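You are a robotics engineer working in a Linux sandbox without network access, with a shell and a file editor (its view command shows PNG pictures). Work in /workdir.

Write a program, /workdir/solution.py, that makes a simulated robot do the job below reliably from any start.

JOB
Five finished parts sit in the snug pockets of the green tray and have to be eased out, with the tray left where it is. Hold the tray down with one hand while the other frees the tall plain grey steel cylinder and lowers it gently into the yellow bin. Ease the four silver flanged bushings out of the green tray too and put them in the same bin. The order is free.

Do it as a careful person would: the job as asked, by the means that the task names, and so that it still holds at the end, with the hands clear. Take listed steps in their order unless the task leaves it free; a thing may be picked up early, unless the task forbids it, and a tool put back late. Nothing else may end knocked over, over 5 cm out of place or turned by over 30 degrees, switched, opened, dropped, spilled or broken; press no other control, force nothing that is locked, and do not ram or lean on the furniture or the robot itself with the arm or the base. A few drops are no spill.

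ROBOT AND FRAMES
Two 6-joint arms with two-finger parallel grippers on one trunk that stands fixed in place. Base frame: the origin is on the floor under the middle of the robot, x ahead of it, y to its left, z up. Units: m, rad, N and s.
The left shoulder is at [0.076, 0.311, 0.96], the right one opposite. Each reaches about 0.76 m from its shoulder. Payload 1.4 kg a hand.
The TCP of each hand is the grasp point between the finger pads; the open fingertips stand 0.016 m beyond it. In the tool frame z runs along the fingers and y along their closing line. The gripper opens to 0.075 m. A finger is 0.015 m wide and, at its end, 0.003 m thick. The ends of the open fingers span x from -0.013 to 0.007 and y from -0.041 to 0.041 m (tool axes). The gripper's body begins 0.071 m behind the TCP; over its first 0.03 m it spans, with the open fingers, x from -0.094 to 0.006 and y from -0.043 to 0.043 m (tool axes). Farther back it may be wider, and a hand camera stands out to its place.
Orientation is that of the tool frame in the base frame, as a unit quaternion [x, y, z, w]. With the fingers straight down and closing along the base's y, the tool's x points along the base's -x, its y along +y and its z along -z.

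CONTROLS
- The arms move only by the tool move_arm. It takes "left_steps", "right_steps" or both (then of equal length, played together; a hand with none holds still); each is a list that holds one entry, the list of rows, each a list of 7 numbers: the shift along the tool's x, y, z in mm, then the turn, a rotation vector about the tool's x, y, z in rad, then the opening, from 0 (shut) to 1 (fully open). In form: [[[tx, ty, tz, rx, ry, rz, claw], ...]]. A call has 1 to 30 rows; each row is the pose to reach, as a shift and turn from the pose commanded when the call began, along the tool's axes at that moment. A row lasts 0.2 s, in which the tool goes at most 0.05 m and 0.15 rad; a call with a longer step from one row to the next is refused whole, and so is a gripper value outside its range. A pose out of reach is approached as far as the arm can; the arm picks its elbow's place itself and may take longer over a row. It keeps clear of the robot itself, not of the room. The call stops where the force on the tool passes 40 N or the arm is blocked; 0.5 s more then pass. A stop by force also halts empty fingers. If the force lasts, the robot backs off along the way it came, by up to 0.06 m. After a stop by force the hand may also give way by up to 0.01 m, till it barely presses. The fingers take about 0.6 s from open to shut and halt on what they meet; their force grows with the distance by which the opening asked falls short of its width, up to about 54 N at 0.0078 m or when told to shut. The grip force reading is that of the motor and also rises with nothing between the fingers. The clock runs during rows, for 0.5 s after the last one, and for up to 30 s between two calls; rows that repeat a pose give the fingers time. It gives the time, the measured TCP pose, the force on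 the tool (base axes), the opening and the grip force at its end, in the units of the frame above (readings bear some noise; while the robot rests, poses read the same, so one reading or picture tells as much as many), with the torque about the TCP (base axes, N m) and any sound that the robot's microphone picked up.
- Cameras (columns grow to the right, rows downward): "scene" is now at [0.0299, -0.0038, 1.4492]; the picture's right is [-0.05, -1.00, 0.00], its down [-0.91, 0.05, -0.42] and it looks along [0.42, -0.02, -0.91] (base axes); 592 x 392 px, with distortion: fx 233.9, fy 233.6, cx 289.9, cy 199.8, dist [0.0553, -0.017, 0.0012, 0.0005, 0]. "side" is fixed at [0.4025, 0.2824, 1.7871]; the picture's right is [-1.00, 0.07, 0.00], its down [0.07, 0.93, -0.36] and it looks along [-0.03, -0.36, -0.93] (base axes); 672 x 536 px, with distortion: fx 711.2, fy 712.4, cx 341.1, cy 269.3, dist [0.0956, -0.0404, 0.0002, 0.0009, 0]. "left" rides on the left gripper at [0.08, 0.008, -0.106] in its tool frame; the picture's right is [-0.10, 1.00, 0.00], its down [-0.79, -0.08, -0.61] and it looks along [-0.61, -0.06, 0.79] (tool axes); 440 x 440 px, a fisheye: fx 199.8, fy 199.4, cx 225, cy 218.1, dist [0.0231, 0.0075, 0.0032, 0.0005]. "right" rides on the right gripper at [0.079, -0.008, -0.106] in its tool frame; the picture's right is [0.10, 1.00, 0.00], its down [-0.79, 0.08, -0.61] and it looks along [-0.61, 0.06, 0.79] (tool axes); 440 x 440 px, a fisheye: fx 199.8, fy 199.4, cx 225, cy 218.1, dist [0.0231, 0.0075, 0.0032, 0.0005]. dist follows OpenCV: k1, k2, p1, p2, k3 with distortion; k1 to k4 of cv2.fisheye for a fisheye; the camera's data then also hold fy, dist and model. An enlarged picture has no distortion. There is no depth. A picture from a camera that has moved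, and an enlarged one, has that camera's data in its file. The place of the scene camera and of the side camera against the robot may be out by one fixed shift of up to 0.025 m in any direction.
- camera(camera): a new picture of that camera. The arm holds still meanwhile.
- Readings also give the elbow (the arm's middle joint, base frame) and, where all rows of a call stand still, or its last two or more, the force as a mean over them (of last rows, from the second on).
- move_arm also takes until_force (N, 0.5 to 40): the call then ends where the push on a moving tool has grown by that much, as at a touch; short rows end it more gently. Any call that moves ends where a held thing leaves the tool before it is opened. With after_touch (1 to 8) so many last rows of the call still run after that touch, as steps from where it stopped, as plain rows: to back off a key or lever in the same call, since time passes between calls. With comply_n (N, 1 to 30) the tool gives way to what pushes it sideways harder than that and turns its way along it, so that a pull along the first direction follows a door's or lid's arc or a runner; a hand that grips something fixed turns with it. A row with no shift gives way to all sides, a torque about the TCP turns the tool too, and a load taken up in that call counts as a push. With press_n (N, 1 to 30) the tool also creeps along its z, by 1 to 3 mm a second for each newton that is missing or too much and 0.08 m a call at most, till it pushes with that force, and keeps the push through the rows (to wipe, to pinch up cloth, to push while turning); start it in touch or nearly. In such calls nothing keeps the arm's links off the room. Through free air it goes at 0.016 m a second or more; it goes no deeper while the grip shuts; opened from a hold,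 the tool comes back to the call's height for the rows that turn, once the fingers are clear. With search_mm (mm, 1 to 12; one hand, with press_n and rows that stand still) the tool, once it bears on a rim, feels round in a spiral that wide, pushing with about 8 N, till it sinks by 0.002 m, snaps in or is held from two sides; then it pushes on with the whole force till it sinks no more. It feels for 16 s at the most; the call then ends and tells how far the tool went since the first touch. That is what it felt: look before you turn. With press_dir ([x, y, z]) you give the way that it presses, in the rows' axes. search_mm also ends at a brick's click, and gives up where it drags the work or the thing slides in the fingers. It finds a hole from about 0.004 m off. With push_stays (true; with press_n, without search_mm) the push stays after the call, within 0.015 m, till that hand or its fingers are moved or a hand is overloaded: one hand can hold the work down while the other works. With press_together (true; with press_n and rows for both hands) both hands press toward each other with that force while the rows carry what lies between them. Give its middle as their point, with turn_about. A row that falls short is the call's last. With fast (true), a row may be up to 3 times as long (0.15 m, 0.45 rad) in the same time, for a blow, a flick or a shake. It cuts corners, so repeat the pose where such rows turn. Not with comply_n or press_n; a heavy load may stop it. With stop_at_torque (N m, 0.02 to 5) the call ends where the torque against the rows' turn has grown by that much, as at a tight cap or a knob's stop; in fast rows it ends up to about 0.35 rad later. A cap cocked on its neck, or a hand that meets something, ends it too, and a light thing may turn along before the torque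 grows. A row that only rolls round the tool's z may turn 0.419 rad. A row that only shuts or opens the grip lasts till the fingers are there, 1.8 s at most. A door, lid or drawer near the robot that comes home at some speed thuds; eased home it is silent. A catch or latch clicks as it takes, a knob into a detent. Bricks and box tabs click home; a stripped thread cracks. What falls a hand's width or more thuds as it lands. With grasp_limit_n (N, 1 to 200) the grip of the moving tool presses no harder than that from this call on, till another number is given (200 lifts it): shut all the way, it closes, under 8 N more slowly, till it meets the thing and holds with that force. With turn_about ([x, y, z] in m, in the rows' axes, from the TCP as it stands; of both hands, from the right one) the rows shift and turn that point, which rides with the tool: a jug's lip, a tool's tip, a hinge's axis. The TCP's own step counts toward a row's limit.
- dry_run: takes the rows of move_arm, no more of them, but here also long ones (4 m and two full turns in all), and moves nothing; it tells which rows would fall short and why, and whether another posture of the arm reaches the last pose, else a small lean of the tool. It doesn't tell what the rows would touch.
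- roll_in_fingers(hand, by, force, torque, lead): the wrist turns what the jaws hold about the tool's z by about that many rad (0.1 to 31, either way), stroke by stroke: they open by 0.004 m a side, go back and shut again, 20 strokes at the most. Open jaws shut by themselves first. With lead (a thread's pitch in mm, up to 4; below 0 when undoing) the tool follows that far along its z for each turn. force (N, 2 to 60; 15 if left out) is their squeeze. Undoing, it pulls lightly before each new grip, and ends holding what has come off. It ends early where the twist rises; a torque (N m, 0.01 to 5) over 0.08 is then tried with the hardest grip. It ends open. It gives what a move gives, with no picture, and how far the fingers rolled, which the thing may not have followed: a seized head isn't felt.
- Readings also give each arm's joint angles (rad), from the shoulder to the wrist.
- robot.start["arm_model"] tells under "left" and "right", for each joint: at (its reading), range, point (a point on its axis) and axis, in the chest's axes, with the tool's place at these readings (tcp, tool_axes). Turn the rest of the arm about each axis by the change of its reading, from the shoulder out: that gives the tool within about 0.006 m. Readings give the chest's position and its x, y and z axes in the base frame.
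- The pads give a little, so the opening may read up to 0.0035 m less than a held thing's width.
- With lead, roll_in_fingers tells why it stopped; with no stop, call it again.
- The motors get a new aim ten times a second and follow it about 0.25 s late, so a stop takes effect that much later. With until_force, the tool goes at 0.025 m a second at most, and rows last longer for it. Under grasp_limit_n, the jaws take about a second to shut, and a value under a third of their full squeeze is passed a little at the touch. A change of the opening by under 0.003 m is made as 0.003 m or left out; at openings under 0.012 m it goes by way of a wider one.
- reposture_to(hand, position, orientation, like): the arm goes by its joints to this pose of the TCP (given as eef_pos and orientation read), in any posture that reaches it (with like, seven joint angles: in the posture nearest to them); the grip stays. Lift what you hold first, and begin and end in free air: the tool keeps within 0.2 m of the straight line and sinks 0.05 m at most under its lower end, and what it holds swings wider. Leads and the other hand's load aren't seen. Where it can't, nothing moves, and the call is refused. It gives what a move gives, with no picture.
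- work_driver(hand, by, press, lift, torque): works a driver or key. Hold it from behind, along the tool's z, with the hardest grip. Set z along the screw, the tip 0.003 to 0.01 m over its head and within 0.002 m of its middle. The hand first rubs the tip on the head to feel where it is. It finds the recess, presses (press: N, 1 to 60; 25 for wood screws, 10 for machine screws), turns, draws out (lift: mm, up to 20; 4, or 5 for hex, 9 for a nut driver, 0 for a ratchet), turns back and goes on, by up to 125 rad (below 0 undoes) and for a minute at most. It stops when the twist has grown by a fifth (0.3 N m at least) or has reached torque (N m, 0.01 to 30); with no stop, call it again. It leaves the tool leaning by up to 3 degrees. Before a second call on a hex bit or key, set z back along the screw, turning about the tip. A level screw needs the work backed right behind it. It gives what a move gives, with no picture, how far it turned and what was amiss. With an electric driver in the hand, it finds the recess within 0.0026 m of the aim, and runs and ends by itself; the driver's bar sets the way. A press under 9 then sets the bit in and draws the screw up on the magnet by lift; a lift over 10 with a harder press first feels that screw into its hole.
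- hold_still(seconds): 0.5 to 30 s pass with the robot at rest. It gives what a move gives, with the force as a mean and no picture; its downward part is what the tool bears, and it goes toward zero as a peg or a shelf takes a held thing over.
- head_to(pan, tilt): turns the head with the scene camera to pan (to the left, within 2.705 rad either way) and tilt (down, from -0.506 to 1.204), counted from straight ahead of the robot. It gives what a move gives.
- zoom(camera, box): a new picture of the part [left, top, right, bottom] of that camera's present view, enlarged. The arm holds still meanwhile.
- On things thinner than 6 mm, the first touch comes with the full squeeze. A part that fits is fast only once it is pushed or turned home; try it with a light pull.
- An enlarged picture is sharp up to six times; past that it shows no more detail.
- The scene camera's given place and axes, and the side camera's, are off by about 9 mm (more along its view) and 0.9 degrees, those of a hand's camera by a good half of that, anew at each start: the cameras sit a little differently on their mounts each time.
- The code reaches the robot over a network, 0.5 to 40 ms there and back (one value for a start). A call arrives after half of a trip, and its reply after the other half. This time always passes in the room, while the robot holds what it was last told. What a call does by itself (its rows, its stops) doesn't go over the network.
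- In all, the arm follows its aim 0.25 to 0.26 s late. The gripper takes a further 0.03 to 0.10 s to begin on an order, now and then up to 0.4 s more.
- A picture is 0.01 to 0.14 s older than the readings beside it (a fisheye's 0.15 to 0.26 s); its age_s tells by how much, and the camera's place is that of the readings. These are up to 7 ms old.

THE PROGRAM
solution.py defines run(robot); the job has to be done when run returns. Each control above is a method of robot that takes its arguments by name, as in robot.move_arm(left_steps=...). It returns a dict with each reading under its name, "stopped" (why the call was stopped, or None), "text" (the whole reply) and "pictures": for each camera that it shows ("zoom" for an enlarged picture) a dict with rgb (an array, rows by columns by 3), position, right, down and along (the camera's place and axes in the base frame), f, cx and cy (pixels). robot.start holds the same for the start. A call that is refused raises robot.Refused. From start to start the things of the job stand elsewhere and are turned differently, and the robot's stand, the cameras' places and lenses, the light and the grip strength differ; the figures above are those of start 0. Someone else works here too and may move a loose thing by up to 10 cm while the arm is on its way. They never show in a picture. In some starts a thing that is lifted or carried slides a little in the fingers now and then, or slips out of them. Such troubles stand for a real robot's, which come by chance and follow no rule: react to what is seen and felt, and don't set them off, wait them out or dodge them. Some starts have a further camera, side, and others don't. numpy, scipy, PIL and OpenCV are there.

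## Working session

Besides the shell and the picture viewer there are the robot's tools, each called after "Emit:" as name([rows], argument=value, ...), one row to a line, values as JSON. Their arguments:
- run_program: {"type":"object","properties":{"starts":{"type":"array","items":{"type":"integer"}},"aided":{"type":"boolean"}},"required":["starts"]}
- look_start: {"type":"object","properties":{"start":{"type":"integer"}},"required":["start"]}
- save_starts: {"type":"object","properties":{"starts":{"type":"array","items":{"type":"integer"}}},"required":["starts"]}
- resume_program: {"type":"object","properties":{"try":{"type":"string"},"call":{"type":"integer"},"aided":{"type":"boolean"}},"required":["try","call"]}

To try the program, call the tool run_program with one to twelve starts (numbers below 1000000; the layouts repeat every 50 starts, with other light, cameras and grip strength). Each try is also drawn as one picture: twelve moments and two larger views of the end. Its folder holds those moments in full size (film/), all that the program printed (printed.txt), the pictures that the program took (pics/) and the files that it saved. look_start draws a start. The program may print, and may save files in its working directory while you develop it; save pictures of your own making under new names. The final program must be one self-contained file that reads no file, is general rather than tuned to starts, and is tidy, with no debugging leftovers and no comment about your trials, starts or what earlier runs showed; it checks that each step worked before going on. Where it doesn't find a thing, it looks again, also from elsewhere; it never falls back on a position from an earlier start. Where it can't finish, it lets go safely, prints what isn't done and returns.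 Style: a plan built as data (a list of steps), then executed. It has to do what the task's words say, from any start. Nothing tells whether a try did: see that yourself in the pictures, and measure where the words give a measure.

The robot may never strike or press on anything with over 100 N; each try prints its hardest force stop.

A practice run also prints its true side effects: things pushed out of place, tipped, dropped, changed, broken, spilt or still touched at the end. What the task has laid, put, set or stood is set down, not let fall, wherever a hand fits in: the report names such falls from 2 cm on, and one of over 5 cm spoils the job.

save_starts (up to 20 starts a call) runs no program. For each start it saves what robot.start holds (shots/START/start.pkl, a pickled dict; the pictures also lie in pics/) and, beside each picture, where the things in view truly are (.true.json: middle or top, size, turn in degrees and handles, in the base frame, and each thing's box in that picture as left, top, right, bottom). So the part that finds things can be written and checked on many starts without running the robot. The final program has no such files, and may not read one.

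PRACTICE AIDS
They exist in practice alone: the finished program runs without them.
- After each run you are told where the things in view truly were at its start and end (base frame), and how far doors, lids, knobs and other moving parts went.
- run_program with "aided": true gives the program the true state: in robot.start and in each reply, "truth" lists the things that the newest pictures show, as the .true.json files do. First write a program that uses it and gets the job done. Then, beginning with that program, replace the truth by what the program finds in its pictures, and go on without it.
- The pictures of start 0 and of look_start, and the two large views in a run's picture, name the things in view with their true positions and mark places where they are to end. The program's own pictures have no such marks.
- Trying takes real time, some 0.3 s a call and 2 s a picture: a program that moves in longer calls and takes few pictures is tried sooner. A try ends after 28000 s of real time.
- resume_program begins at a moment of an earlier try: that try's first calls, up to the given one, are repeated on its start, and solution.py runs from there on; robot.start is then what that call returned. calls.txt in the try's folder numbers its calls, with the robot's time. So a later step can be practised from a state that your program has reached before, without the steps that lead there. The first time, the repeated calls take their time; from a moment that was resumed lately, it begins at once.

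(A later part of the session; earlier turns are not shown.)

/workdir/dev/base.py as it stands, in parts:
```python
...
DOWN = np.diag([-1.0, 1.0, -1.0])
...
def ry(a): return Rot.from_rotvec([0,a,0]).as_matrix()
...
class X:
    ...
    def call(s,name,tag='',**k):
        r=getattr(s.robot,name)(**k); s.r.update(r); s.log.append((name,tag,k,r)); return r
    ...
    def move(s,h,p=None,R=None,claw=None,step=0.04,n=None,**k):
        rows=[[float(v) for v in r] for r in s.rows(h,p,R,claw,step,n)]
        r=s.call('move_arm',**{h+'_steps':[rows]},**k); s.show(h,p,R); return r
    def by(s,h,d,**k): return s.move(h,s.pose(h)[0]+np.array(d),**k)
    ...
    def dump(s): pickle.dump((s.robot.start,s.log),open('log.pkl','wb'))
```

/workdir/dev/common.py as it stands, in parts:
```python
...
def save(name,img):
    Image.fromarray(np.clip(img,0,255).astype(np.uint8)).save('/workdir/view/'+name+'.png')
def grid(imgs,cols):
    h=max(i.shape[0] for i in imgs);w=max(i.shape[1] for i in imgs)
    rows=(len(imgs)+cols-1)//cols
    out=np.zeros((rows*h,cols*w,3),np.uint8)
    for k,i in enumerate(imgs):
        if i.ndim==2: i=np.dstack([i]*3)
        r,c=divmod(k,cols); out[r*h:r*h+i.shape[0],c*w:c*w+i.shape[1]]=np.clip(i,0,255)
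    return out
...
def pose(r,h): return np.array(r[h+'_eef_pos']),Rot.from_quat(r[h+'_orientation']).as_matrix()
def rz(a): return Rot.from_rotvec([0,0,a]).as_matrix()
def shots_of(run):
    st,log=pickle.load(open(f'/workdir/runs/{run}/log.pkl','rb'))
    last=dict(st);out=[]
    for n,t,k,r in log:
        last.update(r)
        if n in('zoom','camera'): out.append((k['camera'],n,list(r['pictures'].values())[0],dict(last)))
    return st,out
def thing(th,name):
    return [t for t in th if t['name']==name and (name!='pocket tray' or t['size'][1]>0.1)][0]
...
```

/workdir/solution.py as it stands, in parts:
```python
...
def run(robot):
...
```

View /workdir/view/a.png

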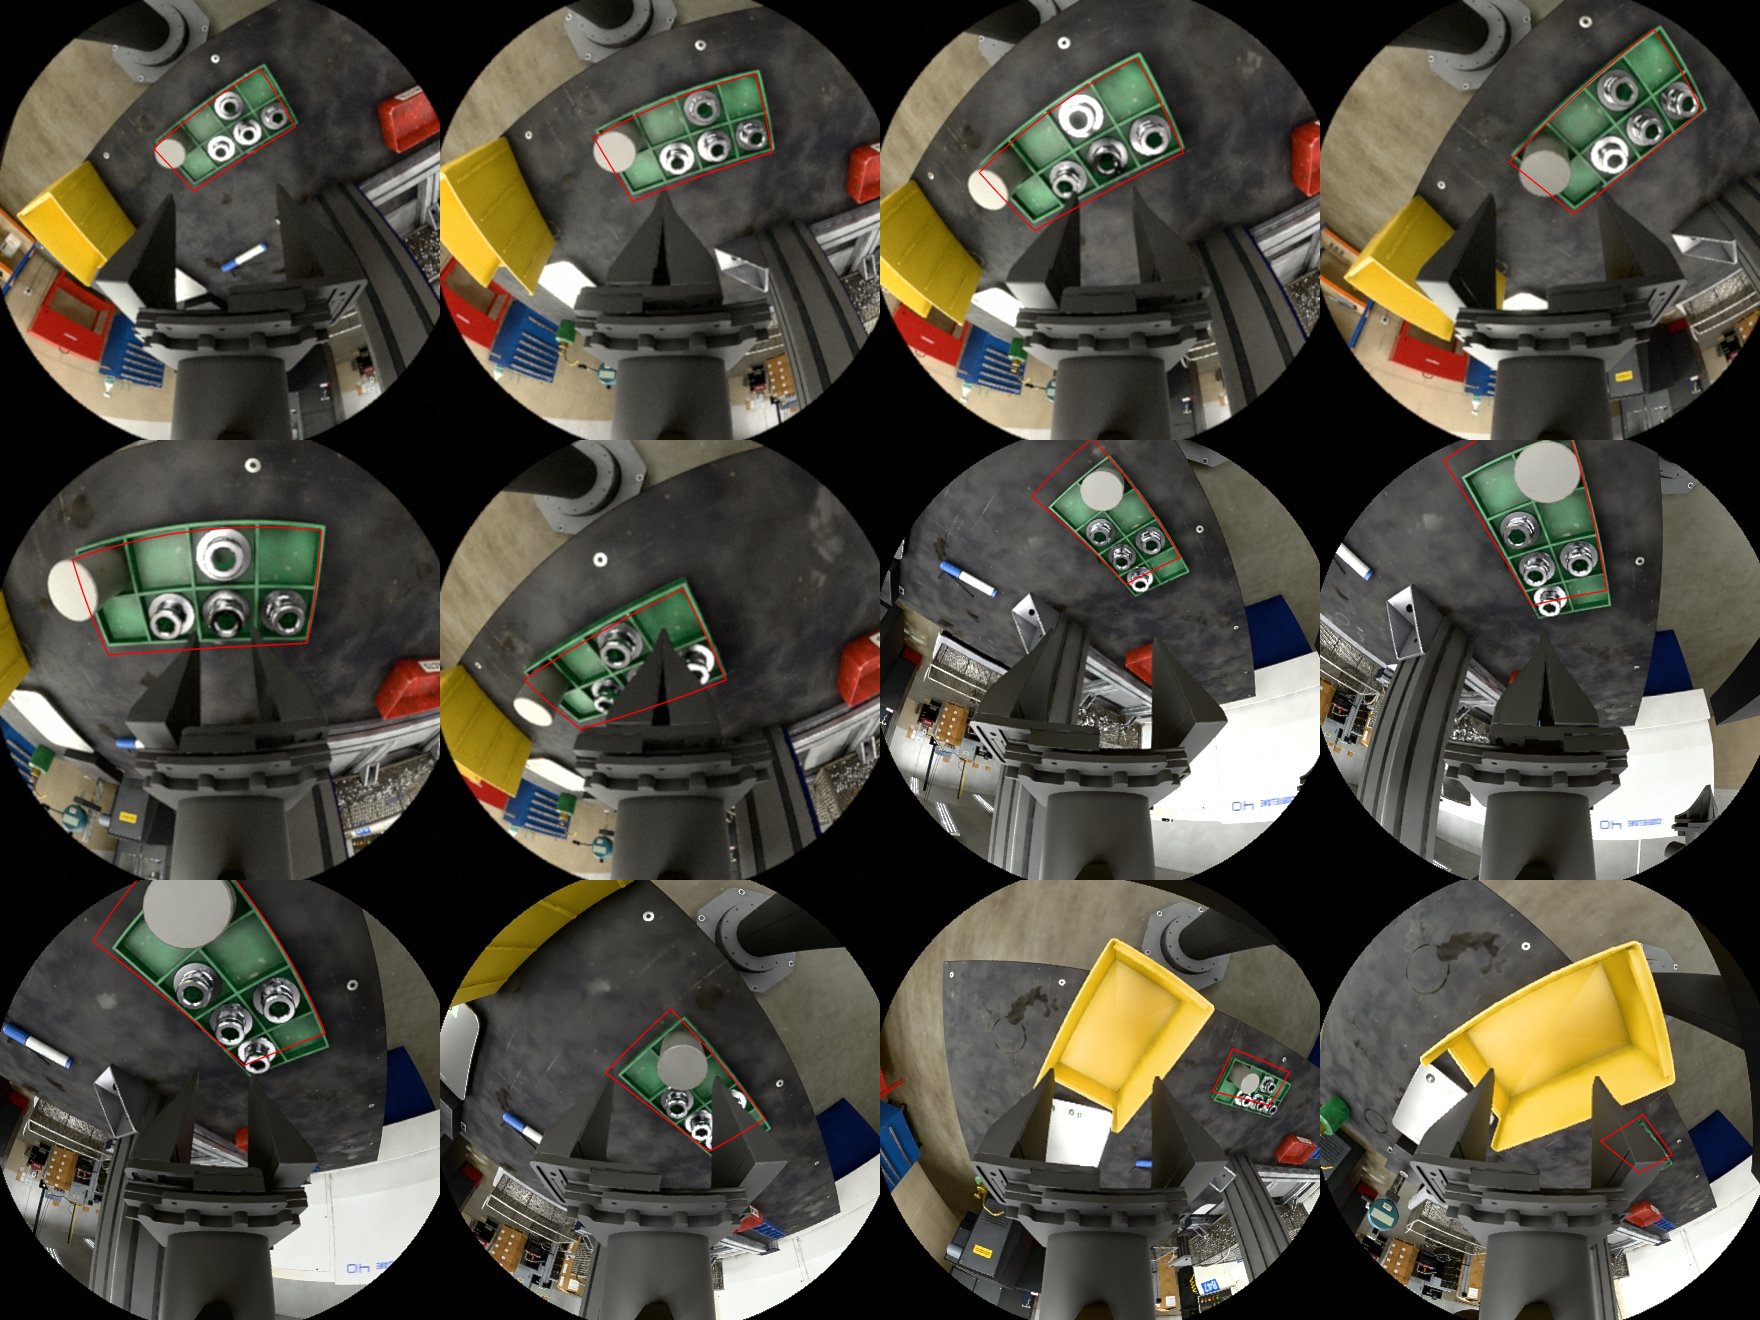

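```bash
cd /workdir/dev; cat > g.py <<'E'
from common import *
out=[]
for run,i,box in(('006_start1',7,(120,70)),('006_start3',7,(110,70)),('006_start14',11,(130,40)),('006_start5',13,(130,110)),('006_start14',15,(130,110)),('006_start5',8,(120,110))):
    st,sh=shots_of(run)
    im=sh[i][2]['rgb'][box[1]:box[1]+160,box[0]:box[0]+190]
    print({k:v for k,v in sh[i][2].items() if k in('f','cx','cy','fy','dist')})
    out.append(cv2.resize(im,None,fx=3.3,fy=3.3,interpolation=cv2.INTER_CUBIC))
save('a',grid(out,3))
E
python3 g.py
```

```text
{'f': 199.8, 'cx': 225.0, 'cy': 218.1, 'fy': 199.4, 'dist': array([0.0231, 0.0075, 0.0032, 0.0005])}
{'f': 199.8, 'cx': 225.0, 'cy': 218.1, 'fy': 199.4, 'dist': array([0.0231, 0.0075, 0.0032, 0.0005])}
{'f': 199.8, 'cx': 225.0, 'cy': 218.1, 'fy': 199.4, 'dist': array([0.0231, 0.0075, 0.0032, 0.0005])}
{'f': 199.8, 'cx': 225.0, 'cy': 218.1, 'fy': 199.4, 'dist': array([0.0231, 0.0075, 0.0032, 0.0005])}
{'f': 199.8, 'cx': 225.0, 'cy': 218.1, 'fy': 199.4, 'dist': array([0.0231, 0.0075, 0.0032, 0.0005])}
{'f': 199.8, 'cx': 225.0, 'cy': 218.1, 'fy': 199.4, 'dist': array([0.0231, 0.0075, 0.0032, 0.0005])}
```

View /workdir/view/a.png

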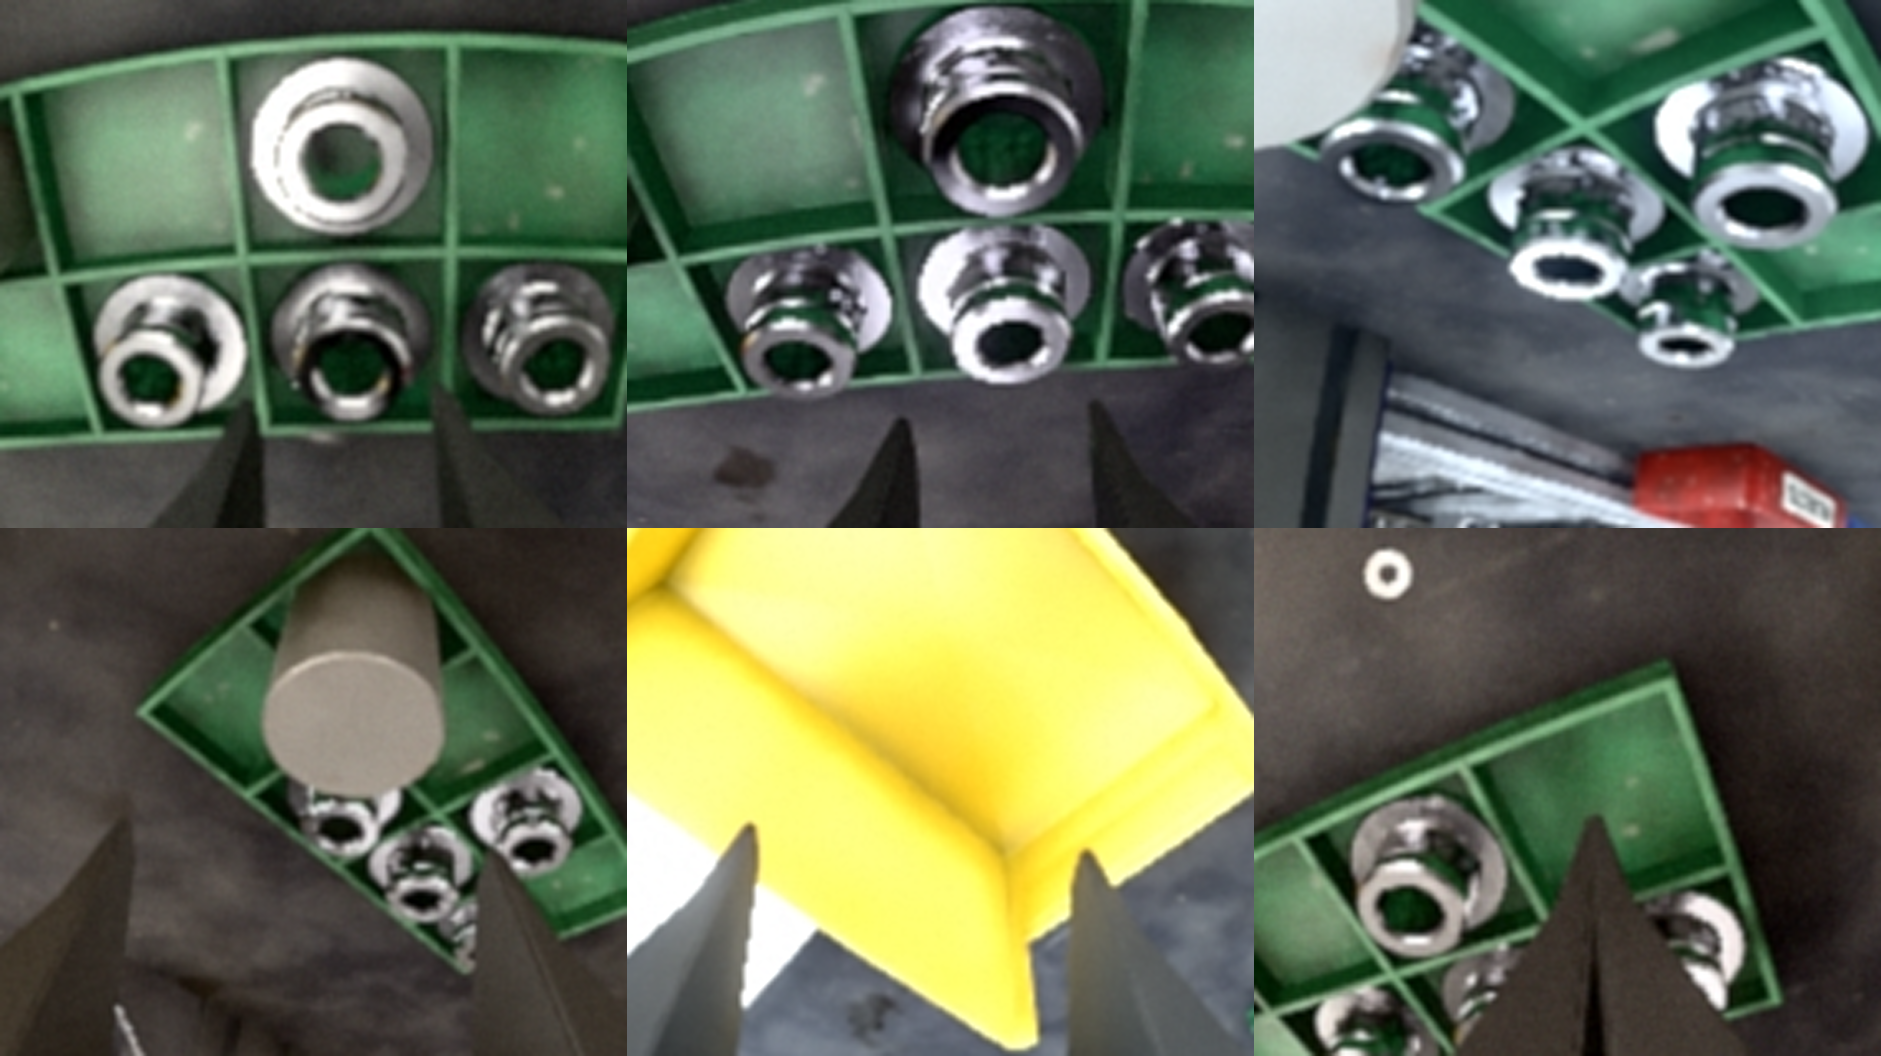

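```bash
cd /workdir/dev; cat > vis.py <<'E'
import numpy as np, cv2
from scipy.optimize import least_squares
from scipy.spatial.transform import Rotation as Rot
PITCH=0.0505; WALL=0.003; TRAY=np.array([0.205,0.104,0.016])
def unit(v):
    v=np.asarray(v,float); return v/np.maximum(np.linalg.norm(v,axis=-1,keepdims=True),1e-12)
def frame(p=(0,0,0),R=np.eye(3)):
    T=np.eye(4);T[:3,:3]=R;T[:3,3]=p;return T
def rot(v): return Rot.from_rotvec(v).as_matrix()
def carry(T,P): return np.asarray(P)@T[:3,:3].T+T[:3,3]
inv=np.linalg.inv
class Pic:
    def __init__(s,c):
        s.c=c; s.rgb=c['rgb'].astype(np.float32)
        U,_,V=np.linalg.svd(np.array([c['right'],c['down'],c['along']]).T)
        s.T=frame(c['position'],U@V)
    def px(s,X):
        c=s.c; X=np.asarray(X); x,y,z=X[...,0],X[...,1],X[...,2]
        if c.get('model')=='fisheye':
            r=np.hypot(x,y);th=np.arctan2(r,z);k=c['dist'];t2=th*th
            g=th*(1+t2*(k[0]+t2*(k[1]+t2*(k[2]+t2*k[3]))))/np.maximum(r,1e-9);x,y=x*g,y*g
        else:
            z=np.maximum(z,1e-3);x,y=x/z,y/z
            if c.get('model')=='radial':
                k1,k2,p1,p2,k3=c['dist'];r2=np.minimum(x*x+y*y,3);g=1+r2*(k1+r2*(k2+r2*k3))
                x,y=x*g+2*p1*x*y+p2*(r2+2*x*x),y*g+p1*(r2+2*y*y)+2*p2*x*y
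        return np.stack([c['f']*x+c['cx'],c.get('fy',c['f'])*y+c['cy']],-1)
    def green(s):
        r,g,b=cv2.split(cv2.GaussianBlur(s.rgb,(0,0),1.0))
        return np.clip(((g-np.maximum(r,b))/(g+20)-0.04)/0.06,0,1)
def sample(img,uv,border=0):
    uv=np.float32(uv); sh=uv.shape[:-1]
    if uv.ndim==2: uv=uv[None]
    return cv2.remap(img,uv[...,0],uv[...,1],cv2.INTER_LINEAR,borderValue=border).reshape(sh+img.shape[2:])
def walls():
    P,T=[],[]
    along=np.linspace(-0.019,0.019,9)
    for i in range(5):
        for j in(-.5,.5):
            for a in along: P.append([(i-2)*PITCH,j*PITCH+a,TRAY[2]]);T.append([0,1,0])
    for i in range(4):
        for j in(-1,0,1):
            for a in along: P.append([(i-1.5)*PITCH+a,j*PITCH,TRAY[2]]);T.append([1,0,0])
    return np.array(P),np.array(T,float)
def coarse(pic,CT,valid,yaws,span=0.07):
    """CT: tray in camera"""
    res=0.003
    xs=np.arange(-0.13-span,0.13+span+1e-6,res)
    G=np.stack([*np.meshgrid(xs,xs),np.full((len(xs),)*2,0.012)],-1)
    ev=sample(np.float32((2*pic.green()-0.7)*valid),pic.px(carry(CT,G)))
    ts=np.arange(-43,44)*res; Q=np.stack(np.meshgrid(ts,ts),-1); best=(-1e9,)
    for a in yaws:
        q=np.abs(Q@rot([0,0,a])[:2,:2])-TRAY[:2]/2; d=q.max(-1)
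        t=np.float32(np.where(d<0.001,1,np.where(d<0.016,-1,0)))
        m=cv2.matchTemplate(ev,t,cv2.TM_CCORR); _,v,_,(i,j)=cv2.minMaxLoc(m)
        if v>best[0]: best=(v,a,xs[i+43],xs[j+43])
    return CT@frame([best[2],best[3],0],rot([0,0,best[1]]))
def fine(pic,CT,valid,dbg=None):
    P,T=walls(); D=T[:,[1,0,2]]
    gr=pic.green(); lum=np.log(pic.rgb@np.float32([.3,.5,.2])+15)
    C0=CT;x=np.zeros(6);pose=lambda x:C0@frame(x[:3],rot(x[3:]))
    for span in(0.012,0.008,0.005,0.003,0.002):
        CT=pose(x); uv=pic.px(carry(CT,P)); t=unit(pic.px(carry(CT,P+1e-3*T))-uv); n=t[:,::-1]*[1,-1]
        k=np.abs(((pic.px(carry(CT,P+1e-3*D))-uv)*n).sum(1))*1000
        s=np.linspace(-1,1,41)[None]*np.maximum(span*k,1.5)[:,None]
        fl=np.maximum(WALL*k*0.5+1.3,2)[:,None]; core=(WALL*k*0.25)[:,None]
        at=lambda img,o:sample(img,uv[:,None]+(s+o)[...,None]*n[:,None])
        mid=(at(lum,-core)+at(lum,core))/2; a=mid-at(lum,-fl); b=mid-at(lum,fl)
        resp=np.sqrt(np.maximum(a,0)*np.maximum(b,0))*at(gr,0)*at(valid,0)
        i=resp.argmax(1); r=np.arange(len(P)); w=np.clip((resp[r,i]-0.04)/0.12,0,1)*(i>0)*(i<40)
        tgt=uv+n*s[r,i][:,None]; sc=max(0.4,span*150)
        def f(x):
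            e=((pic.px(carry(pose(x),P))-tgt)*n).sum(1)/sc
            return np.r_[w*np.sign(e)*np.sqrt(np.log1p(e*e)),x[:3]/0.02,x[3:]/0.08]
        x=least_squares(f,x,x_scale=[.001]*3+[.01]*3,max_nfev=20).x
    e=((pic.px(carry(pose(x),P))-tgt)*n).sum(1); good=(w>0.3)&(np.abs(e)<0.8)
    if dbg is not None: dbg.update(tgt=tgt,good=good,e=e)
    return pose(x),good.sum()
E
cat > g.py <<'E'
from common import *
from vis import *
import time
np.set_printoptions(precision=1,suppress=True,linewidth=200)
out=[]
for run in('006_start1','006_start3','006_start5','006_start14'):
    st,sh=shots_of(run);t=thing(st['truth'],'pocket tray');WT=frame([*t['centre'][:2],0.715],rz(np.radians(t['yaw'])))
    for cam,n,c,r in sh[1:-2]:
        pic=Pic(c);valid=np.ones(c['rgb'].shape[:2],np.float32);d={};t0=time.time()
        CT=coarse(pic,inv(pic.T)@WT,valid,np.radians(np.arange(-9,10,3)))
        CT,ng=fine(pic,CT,valid,d)
        E=WT@inv(CT)@inv(pic.T)
        p=pose(r,cam)[0] if cam!='scene' else WT[:3,3]
        print(run[4:],cam,ng,'%.2f'%d['e'][d['good']].std(),'dp',(carry(E,p)-p)*1000,'dr',np.degrees(Rot.from_matrix(E[:3,:3]).as_rotvec()),*(('tool dp',pose(r,cam)[1].T@(carry(E,p)-p)*1000,'dr',pose(r,cam)[1].T@np.degrees(Rot.from_matrix(E[:3,:3]).as_rotvec()),np.array(r[cam+'_joint angles'])) if cam!='scene' else ()))
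        if run=='006_start5' and cam!='scene':
            im=c['rgb'].copy()
            for q,g in zip(d['tgt'],d['good']):
                if g: cv2.circle(im,tuple(np.int32(q+.5)),0,(255,0,0),-1)
            out.append(im)
print(time.time()-t0)
save('a',grid(out,4))
E
python3 g.py
```

```text
start1 scene 176 0.25 dp [-6.1  5.3 -6.2] dr [ 0.5 -0.5  1.5]
start1 left 149 0.21 dp [ 3.1 -2.9 -0. ] dr [-1.5 -0.8  1.1] tool dp [-4.1 -1.   0.1] dr [ 0.9 -1.4 -1.2] [0.5 0.9 0.  0.8 1.5 1.6 0. ]
start1 left 159 0.21 dp [ 5.2 -0.6  0.7] dr [-1.6 -0.5  1.2] tool dp [-5.1  1.  -0.6] dr [ 1.3 -1.  -1.2] [0.6 0.9 0.  0.9 1.3 1.6 0.3]
start1 left 166 0.21 dp [ 4.3 -1.9  1.3] dr [-1.3 -0.7  1.1] tool dp [-4.7  0.2 -1.4] dr [ 0.9 -1.2 -1.1] [0.5 1.  0.  1.1 1.1 1.6 0. ]
start1 left 103 0.21 dp [ 2.7 -5.1  1.3] dr [-1.3 -0.4  1. ] tool dp [-5.5 -1.6 -1.4] dr [ 0.6 -1.2 -1. ] [ 0.4  0.7  0.   1.6  0.9  1.6 -0.4]
start1 left 163 0.21 dp [ 3.5 -4.1 -0.1] dr [-1.3 -0.1  1.1] tool dp [-5.3 -0.8  0.2] dr [ 0.9 -0.9 -1.1] [ 0.7  1.   0.   1.   1.2  1.6 -0. ]
start1 left 154 0.26 dp [5.  0.4 1.4] dr [-1.5 -0.7  1. ] tool dp [-5.1  0.2 -1.4] dr [ 1.5 -0.6 -1. ] [0.4 1.  0.  1.2 1.  1.6 0.5]
start1 left 116 0.26 dp [ 4.3 -2.7  1.1] dr [-1.3 -0.6  1. ] tool dp [-5.  -0.9 -1.2] dr [ 1.  -1.1 -0.9] [0.4 0.8 0.  1.6 0.8 1.6 0. ]
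start1 right 173 0.22 dp [  3.6 -11.1  -1.4] dr [-4.3  0.6 -0. ] tool dp [  5.5 -10.3  -0.9] dr [ 2.4  3.5 -1.1] [0.8 0.9 0.  0.8 1.1 1.6 0. ]
start1 right 152 0.23 dp [  2.9 -11.2  -1.1] dr [-4.6  0.3  0.1] tool dp [ 8.7 -7.3 -2.6] dr [ 1.5  4.3 -0.8] [ 0.8  1.   0.   0.8  0.9  1.4 -0.3]
start1 right 146 0.21 dp [ 0.4 -7.9 -1.2] dr [-4.5  0.6  0.4] tool dp [ 5.5 -5.6 -1.2] dr [ 2.3  3.7 -1.4] [ 0.8  1.1  0.   0.8  0.8  1.6 -0. ]
start1 right 94 0.26 dp [  3.4 -56.6   3.2] dr [-4.4  0.3  1.7] tool dp [ 14.9 -54.7  -2.5] dr [ 4.1  1.7 -1.7] [0.7 1.1 0.  0.9 1.2 1.6 0.4]
start1 right 112 0.21 dp [ 5.5 -7.7  3.6] dr [-4.3  0.4  1.4] tool dp [ 0.9 -9.4 -3.5] dr [ 3.   3.1 -1.4] [0.7 1.1 0.  0.8 1.2 1.6 0. ]
start3 scene 164 0.27 dp [-11.4 -14.   -7.2] dr [-0.1  0.3 -0.2]
start3 left 156 0.22 dp [2.  0.5 0.1] dr [ 1.5 -0.7  1.8] tool dp [-1.4  1.5  0.7] dr [-2.3  0.1 -0.8] [ 0.5  0.9  0.   0.8  1.   1.6 -0. ]
start3 left 151 0.22 dp [2.4 1.  0.1] dr [ 1.4 -1.   1.7] tool dp [-1.8  1.6  0.8] dr [-2.2 -0.5 -0.8] [0.6 1.  0.  0.9 0.8 1.7 0.3]
start3 left 159 0.20 dp [ 2.3 -0.1 -0.3] dr [ 1.7 -0.6  1.5] tool dp [-1.9  0.9  1. ] dr [-2.3  0.2 -0.8] [0.5 1.1 0.  0.8 0.9 1.6 0. ]
start3 left 109 0.19 dp [ 2.1 -1.9 -1.2] dr [ 2.2 -0.8  0.8] tool dp [-2.7  0.2  1.4] dr [-2.1  1.1 -0.6] [ 0.4  1.1  0.   0.8  1.1  1.5 -0.4]
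start3 left 136 0.20 dp [ 2.1 -0.6 -0.6] dr [ 1.4 -0.9  1.6] tool dp [-1.6  0.8  1.4] dr [-2.2  0.2 -0.7] [ 0.7  1.1  0.   0.8  0.8  1.6 -0. ]
start3 left 149 0.25 dp [ 1.8 -0.1 -0. ] dr [ 1.6 -0.9  1.2] tool dp [-1.7 -0.2  0.7] dr [-1.8 -0.9 -0.5] [0.5 1.2 0.  0.8 0.8 1.8 0.5]
start3 left 118 0.22 dp [ 2.7 -1.3 -1.8] dr [ 2.2 -0.9  0.7] tool dp [-2.9 -0.1  2.1] dr [-2.4 -0.  -0.5] [0.4 1.2 0.  0.9 1.  1.6 0. ]
start3 right 145 0.20 dp [  2.2 -14.4  -6.4] dr [-0.2  3.4  1. ] tool dp [  9.  -13.1   1.2] dr [-2.1  3.   0.2] [ 0.6  0.8  0.   0.9  0.7  1.6 -0. ]
start3 right 132 0.20 dp [  3.4 -16.4  -4.4] dr [-0.2  3.7  0.8] tool dp [ 12.  -12.2  -2.5] dr [-2.9  2.3  0.9] [ 0.6  1.1  0.   0.8  0.8  1.4 -0.3]
start3 right 116 0.21 dp [ -0.2 -14.2  -6.2] dr [-0.3  3.2  1.2] tool dp [ 10.5 -11.3  -0. ] dr [-2.   2.8 -0. ] [ 0.6  1.1  0.   0.9  0.6  1.6 -0. ]
start3 right 121 0.24 dp [-1.5 -9.   0.7] dr [0.5 3.1 0.3] tool dp [ 2.4 -8.8 -1.2] dr [-0.9  3.  -0.1] [0.5 1.1 0.  0.8 1.1 1.6 0.4]
start3 right 109 0.25 dp [ -0.9 -10.2   1.1] dr [0.5 3.2 0.2] tool dp [ 5.4 -8.5 -2.2] dr [-1.9  2.5  0.2] [0.5 1.1 0.  0.8 1.1 1.6 0. ]
start5 scene 178 0.20 dp [-4.1 10.7 -7.4] dr [ 0.7 -0.1 -0.1]
start5 left 151 0.20 dp [ 4.5  5.4 -8.1] dr [ 1.7  2.  -2.7] tool dp [-1.3  6.7  8.3] dr [-0.5  2.4  2.8] [0.4 0.9 0.  0.8 1.4 1.6 0. ]
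start5 left 164 0.26 dp [ 5.4  7.8 -7.3] dr [ 1.5  1.9 -2.8] tool dp [-3.6  8.6  7.5] dr [-1.   2.2  2.9] [0.4 1.  0.  0.8 1.3 1.6 0.3]
start5 left 175 0.26 dp [ 4.   4.6 -6.5] dr [ 1.2  2.1 -2.9] tool dp [-2.4  5.6  6.5] dr [-0.5  2.3  2.9] [0.3 1.1 0.  0.8 1.3 1.6 0. ]
start5 left 118 0.22 dp [ 4.7  0.7 -7.1] dr [ 0.6  2.1 -3. ] tool dp [-3.4  3.4  7. ] dr [0.7 2.1 3. ] [ 0.3  0.8  0.   1.3  1.   1.6 -0.4]
start5 left 165 0.19 dp [ 7.4  6.1 -7. ] dr [ 1.7  1.9 -2.9] tool dp [-2.8  9.1  7. ] dr [-0.4  2.5  2.9] [ 0.6  1.1  0.   0.8  1.2  1.6 -0. ]
start5 left 165 0.27 dp [ 3.1  5.7 -6.4] dr [ 1.   2.4 -3. ] tool dp [-4.   5.   6.4] dr [-1.4  2.2  3. ] [0.3 1.1 0.  0.9 1.1 1.6 0.5]
start5 left 128 0.27 dp [ 4.3  2.2 -6.8] dr [ 0.7  2.2 -3.1] tool dp [-3.9  3.1  6.7] dr [-0.3  2.3  3.1] [0.2 0.9 0.  1.4 0.9 1.6 0. ]
start5 right 141 0.22 dp [  9.   -2.4 -16.5] dr [-4.2  0.3 -0.7] tool dp [ 7.  -8.2 15.6] dr [ 2.5  3.2 -1.2] [0.8 0.9 0.  0.8 0.7 1.6 0. ]
start5 right 70 0.27 dp [  4.7 -70.6  -8.4] dr [ 7.1 -0.2 -0.9] tool dp [ 52.5 -33.7 -34.6] dr [-1.5 -6.6  2.6] [ 0.8  1.   0.   0.9  0.5  1.3 -0.3]
start5 right 81 0.20 dp [  4.5 -87.6  34.6] dr [-3.8 -0.2 -0.7] tool dp [ 21.4 -63.2 -66.6] dr [ 2.5  2.7 -1.3] [ 0.8  1.1  0.   0.9  0.4  1.6 -0. ]
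start5 right 66 0.22 dp [ -6.3 -95.6  12.6] dr [1.5 2.2 3.8] tool dp [ 32.7 -88.1 -22.7] dr [-3.1  1.6 -3. ] [0.7 1.1 0.  0.9 0.9 1.7 0.4]
start5 right 33 0.24 dp [-13.6 -57.  -20. ] dr [  1.1 -14.4   2.2] tool dp [ 51.6 -33.8   5.6] dr [  7.7 -11.6  -4.6] [0.7 1.1 0.  0.7 1.  1.6 0. ]
start14 scene 169 0.19 dp [ 12.4 -29.1 -11.4] dr [-0.8 -0.3  0.5]
start14 left 154 0.22 dp [-4.9 -0.5  5.7] dr [-1.5 -1.4  3.1] tool dp [ 2.4 -2.1 -6.8] dr [-0.1 -1.9 -3.2] [0.4 0.8 0.  0.9 1.2 1.6 0. ]
start14 left 156 0.24 dp [-4.1 -0.8  4.5] dr [-1.4 -1.7  3.2] tool dp [ 3.  -1.3 -5.2] dr [ 0.5 -1.9 -3.4] [0.4 1.  0.  0.8 1.1 1.6 0.3]
start14 left 155 0.24 dp [-4.  -0.3  5.4] dr [-1.1 -1.7  3.1] tool dp [ 2.5 -1.4 -6.1] dr [-0.2 -2.  -3.2] [0.3 1.1 0.  0.9 1.  1.6 0. ]
start14 left 124 0.21 dp [-3.8 -1.4  3.2] dr [-0.4 -2.4  3.1] tool dp [ 2.3 -3.5 -3.1] dr [-1.  -2.2 -3.1] [ 0.3  1.   0.   1.   1.1  1.6 -0.4]
start14 left 146 0.22 dp [-5.5 -0.8  3.8] dr [-1.3 -1.6  3.1] tool dp [ 3.4 -3.4 -4.6] dr [-0.4 -2.  -3.1] [ 0.5  1.   0.   0.9  1.   1.6 -0. ]
start14 left 156 0.26 dp [-3.3 -1.9  5.3] dr [-1.3 -1.8  3. ] tool dp [ 2.7 -1.3 -5.8] dr [ 1.1 -1.5 -3.2] [0.3 1.2 0.  0.8 1.  1.6 0.5]
start14 left 130 0.24 dp [-2.7 -1.3  3.8] dr [-0.4 -2.2  3.1] tool dp [ 2.4 -1.8 -3.8] dr [-0.  -2.2 -3.1] [0.2 1.1 0.  1.  1.  1.6 0. ]
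start14 right 108 0.20 dp [-10.4   1.2  -0.8] dr [ 0.2 -2.6  0.6] tool dp [ 5.5  7.8 -4.4] dr [ 0.6 -2.1 -1.5] [0.7 0.9 0.  0.8 0.6 1.6 0. ]
start14 right 93 0.22 dp [-10.9  -0.8  -1.9] dr [ 0.4 -2.7  0.8] tool dp [ 5.3  9.3 -3.1] dr [ 0.9 -1.6 -2.1] [ 0.7  1.1  0.   0.9  0.4  1.3 -0.2]
start14 right 83 0.24 dp [-12.    0.6  -1.8] dr [ 0.3 -3.   0.9] tool dp [ 6.8  8.7 -5. ] dr [ 0.6 -2.4 -2. ] [ 0.7  1.2  0.   0.8  0.3  1.6 -0. ]
start14 right 93 0.20 dp [-12.6   7.6  -0.8] dr [ 0.5 -2.8  1.5] tool dp [ 9.5 10.8 -3.2] dr [-0.3 -2.8 -1.5] [0.7 1.1 0.  0.8 0.8 1.7 0.4]
start14 right 90 0.16 dp [-12.5   3.5   0.2] dr [ 0.4 -2.7  1.3] tool dp [ 7.1 10.4 -3.2] dr [ 0.7 -2.4 -1.7] [0.7 1.1 0.  0.9 0.8 1.6 0. ]
0.036818742752075195
```

```bash
cd /workdir; cat dev/base.py dev/kin.py - > solution.py <<'E'
def run(robot):
    x=X(robot); x.show=lambda *a:None
    x.by('right',[0,0,max(0,1.0-x.pose('right')[0][2])])
    for h,s in(('left',1),('right',-1)):
        x.move(h,[0.17,0.5*s,1.0],rz(0.9*s)@DOWN)
        x.call('camera',camera=h)
        x.move(h,[0.33,0.4*s,1.2],rz(0.35*s)@ry(-1.2)@DOWN)
        x.move(h,[0.33,0.4*s,1.42],rz(0.35*s)@ry(-2.1)@DOWN)
        for c in (1,0.5,0):
            x.move(h,claw=c,n=4)
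            x.call('camera',camera=h)
        x.move(h,claw=1,n=4)
        x.call('zoom',camera=h,box=[150,160,300,310])
        x.move(h,[0.33,0.4*s,1.2],rz(0.35*s)@ry(-1.2)@DOWN)
        x.move(h,[0.17,0.5*s,1.0],rz(0.9*s)@DOWN)
    x.dump()
E
```

```text
(no output)
```

Emit:
run_program(starts=[1,5], aided=true)

```text
start 1: the program ran to its end; ended at 37 s after 29 calls; force stops 0; side effects: none; picture: runs/007_start1/film.png
truly, at the start (base frame, m): pocket tray middle [0.427, 0.08, 0.723], turned -90.0 degrees; steel blank middle [0.402, 0.004, 0.749], turned -90.0 degrees; parts bin middle [0.396, -0.267, 0.777], turned 73.0 degrees; flanged bushing middle [0.402, 0.105, 0.732], turned -90.0 degrees; flanged bushing middle [0.452, 0.105, 0.732], turned -90.0 degrees; flanged bushing middle [0.452, 0.055, 0.732], turned -90.0 degrees; flanged bushing middle [0.452, 0.156, 0.732], turned -90.0 degrees; reject tray middle [0.564, 0.42, 0.735], turned -90.0 degrees
truly, at the end (base frame, m): pocket tray middle [0.427, 0.08, 0.723], turned -90.0 degrees; steel blank middle [0.402, 0.004, 0.749], turned -90.0 degrees; parts bin middle [0.396, -0.267, 0.777], turned 73.0 degrees; flanged bushing middle [0.402, 0.105, 0.732], turned -90.0 degrees; flanged bushing middle [0.452, 0.105, 0.732], turned -90.0 degrees; flanged bushing middle [0.452, 0.055, 0.732], turned -90.0 degrees; flanged bushing middle [0.452, 0.156, 0.732], turned -90.0 degrees

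start 5: the program ran to its end; ended at 38 s after 29 calls; force stops 0; side effects: none; picture: runs/007_start5/film.png
truly, at the start (base frame, m): pocket tray middle [0.477, 0.13, 0.723], turned -90.0 degrees; steel blank middle [0.452, 0.054, 0.749], turned -90.0 degrees; parts bin middle [0.464, -0.166, 0.777], turned -72.0 degrees; flanged bushing middle [0.452, 0.155, 0.732], turned -90.0 degrees; flanged bushing middle [0.502, 0.155, 0.732], turned -90.0 degrees; flanged bushing middle [0.502, 0.105, 0.732], turned -90.0 degrees; flanged bushing middle [0.502, 0.206, 0.732], turned -90.0 degrees
truly, at the end (base frame, m): pocket tray middle [0.477, 0.13, 0.723], turned -90.0 degrees; steel blank middle [0.452, 0.054, 0.749], turned -90.0 degrees; parts bin middle [0.464, -0.166, 0.777], turned -72.0 degrees; flanged bushing middle [0.452, 0.155, 0.732], turned -90.0 degrees; flanged bushing middle [0.502, 0.155, 0.732], turned -90.0 degrees; flanged bushing middle [0.502, 0.105, 0.732], turned -90.0 degrees; flanged bushing middle [0.502, 0.206, 0.732], turned -90.0 degrees
```

```bash
cd /workdir/dev; cat > g.py <<'E'
from common import *
out=[]
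for run,idx in(('007_start1',(0,1,2,3,4,6,8,9)),('007_start5',(1,4,5,6))):
    st,sh=shots_of(run)
    out+=[sh[i][2]['rgb'] for i in idx]
save('a',grid(out,4))
E
python3 g.py
```

```text
(no output)
```

View /workdir/view/a.png

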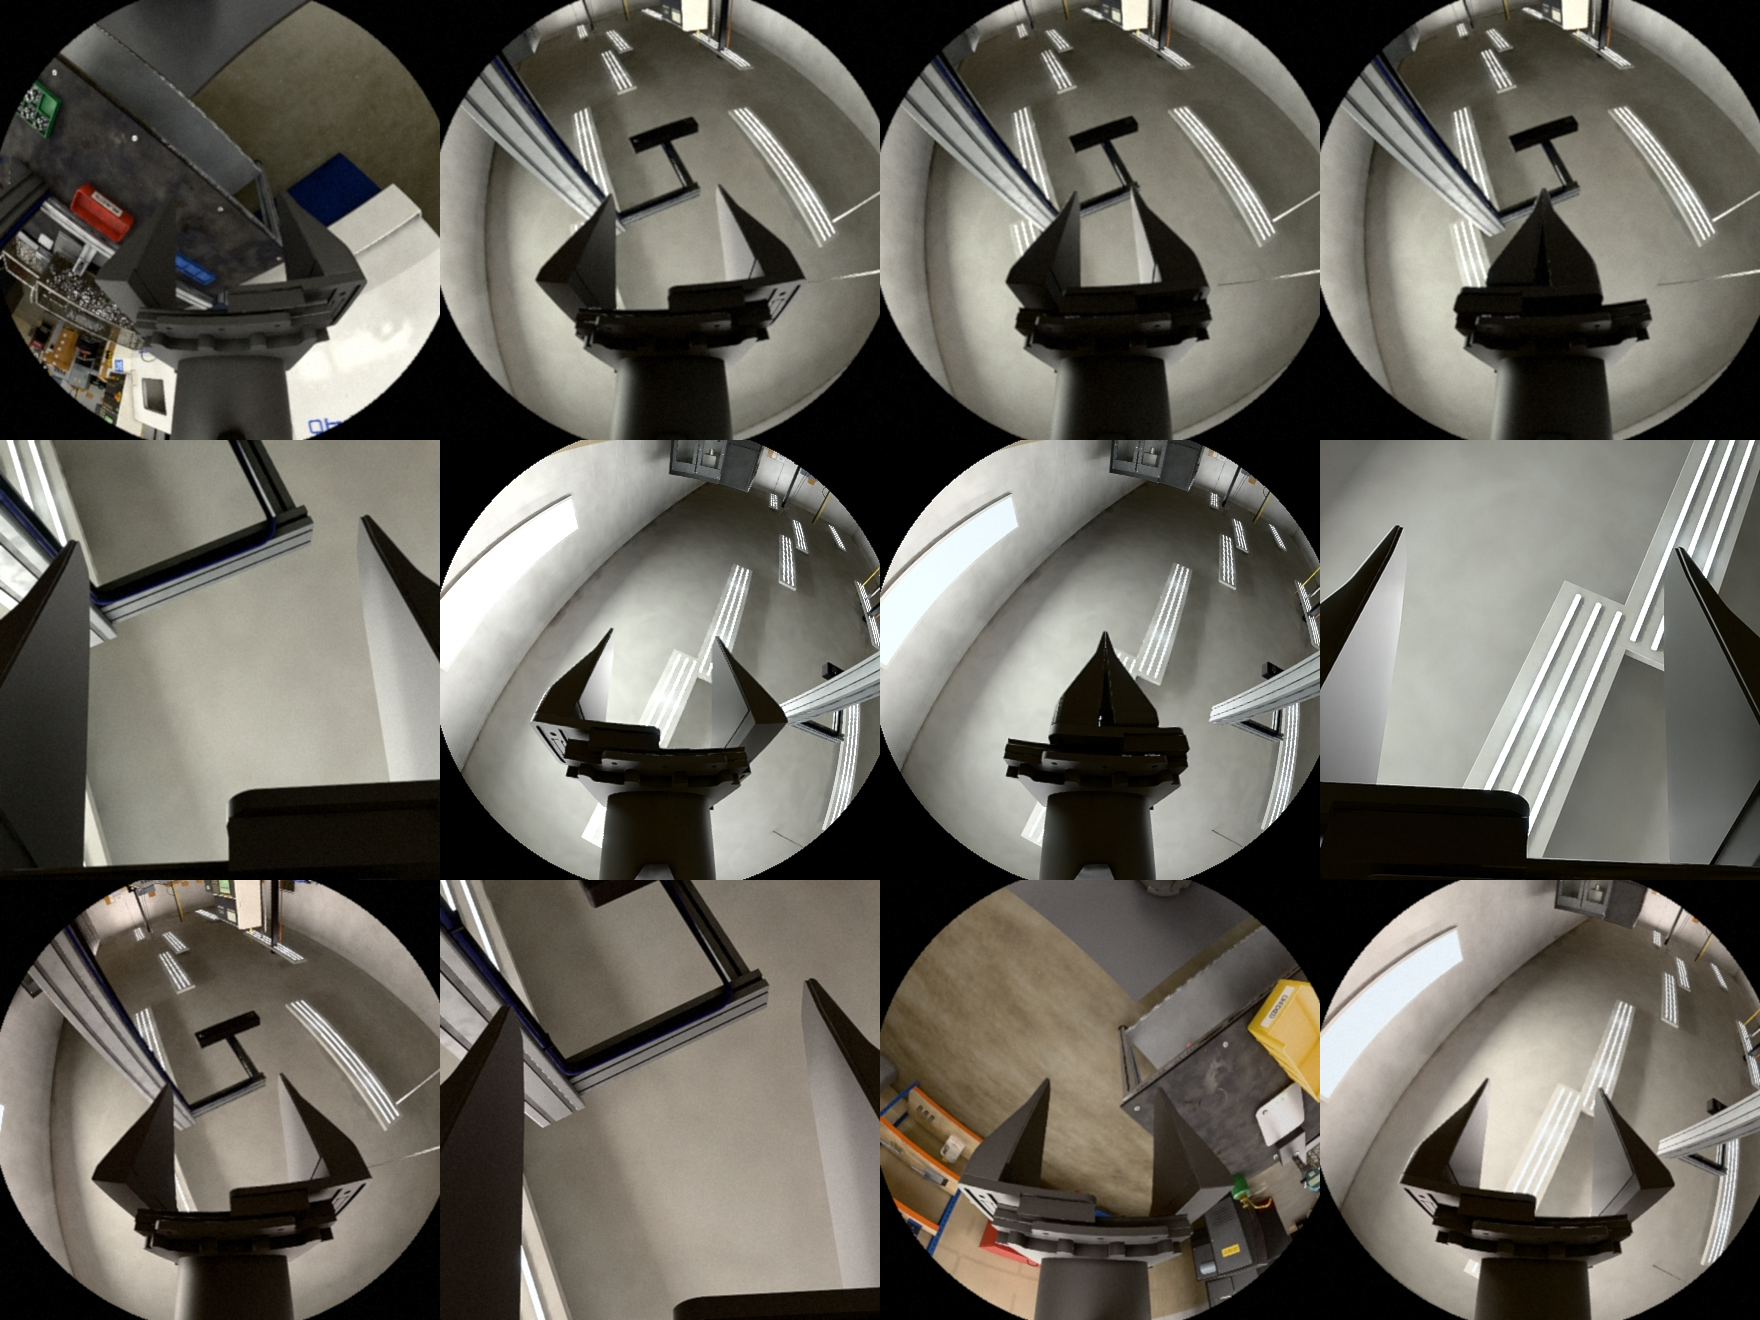

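```bash
cd /workdir/dev; cat > g.py <<'E'
from common import *
from vis import *
np.set_printoptions(precision=4,suppress=True,linewidth=200)
out=[]
for run,i,tips in(('007_start1',4,[(73,540-440),(366,515-440)]),('007_start1',9,[(1399.5-1320,525.5-440),(1678-1320,547.5-440)]),('007_start5',4,[(507-440,1005-880),(809-440,978.5-880)])):
    st,sh=shots_of(run)
    h,n,c,r=sh[i];pic=Pic(c);TC=inv(frame(*pose(r,h)))@pic.T
    P=np.array([[.006,-.0385,.016],[.006,.0385,.016]])
    f=lambda x:(pic.px(carry(inv(frame(x[:3])@TC@frame(R=rot([0,0,x[3]]))),P))-tips).ravel()
    x=least_squares(f,np.zeros(4)).x;print(h,TC[:3,3],x)
    for j in (i-3,i-1):
        pic=Pic(sh[j][2]);S=5
        y,z=np.meshgrid(np.arange(-80*S,80*S)/S/1000,-np.arange(-20*S,90*S)/S/1000)
        im=sample(pic.rgb,pic.px(carry(inv(frame(x[:3])@TC@frame(R=rot([0,0,x[3]]))),np.stack([y*0+.007,y,z],-1))))
        im=np.uint8(255*(im/255)**0.5)
        for v in range(-80,80,10):
            for w in range(-20,90,10): cv2.circle(im,((v+80)*S,(w+20)*S),1,(255,0,0),-1)
            cv2.putText(im,str(v),((v+80)*S-10,545),0,0.4,(0,255,255))
        for w in range(-20,90,10): cv2.putText(im,str(-w),(0,(w+20)*S+4),0,0.4,(0,0,255))
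        out.append(im)
save('a',grid(out[:4],2))
E
python3 g.py
```

```text
left [ 0.0797  0.0072 -0.1065] [-0.007   0.0002  0.0021 -0.002 ]
right [ 0.0794 -0.0084 -0.1054] [-0.0009  0.0008 -0.0037  0.0068]
left [ 0.0799  0.0073 -0.1064] [-0.0041  0.0006  0.0096  0.0023]
```

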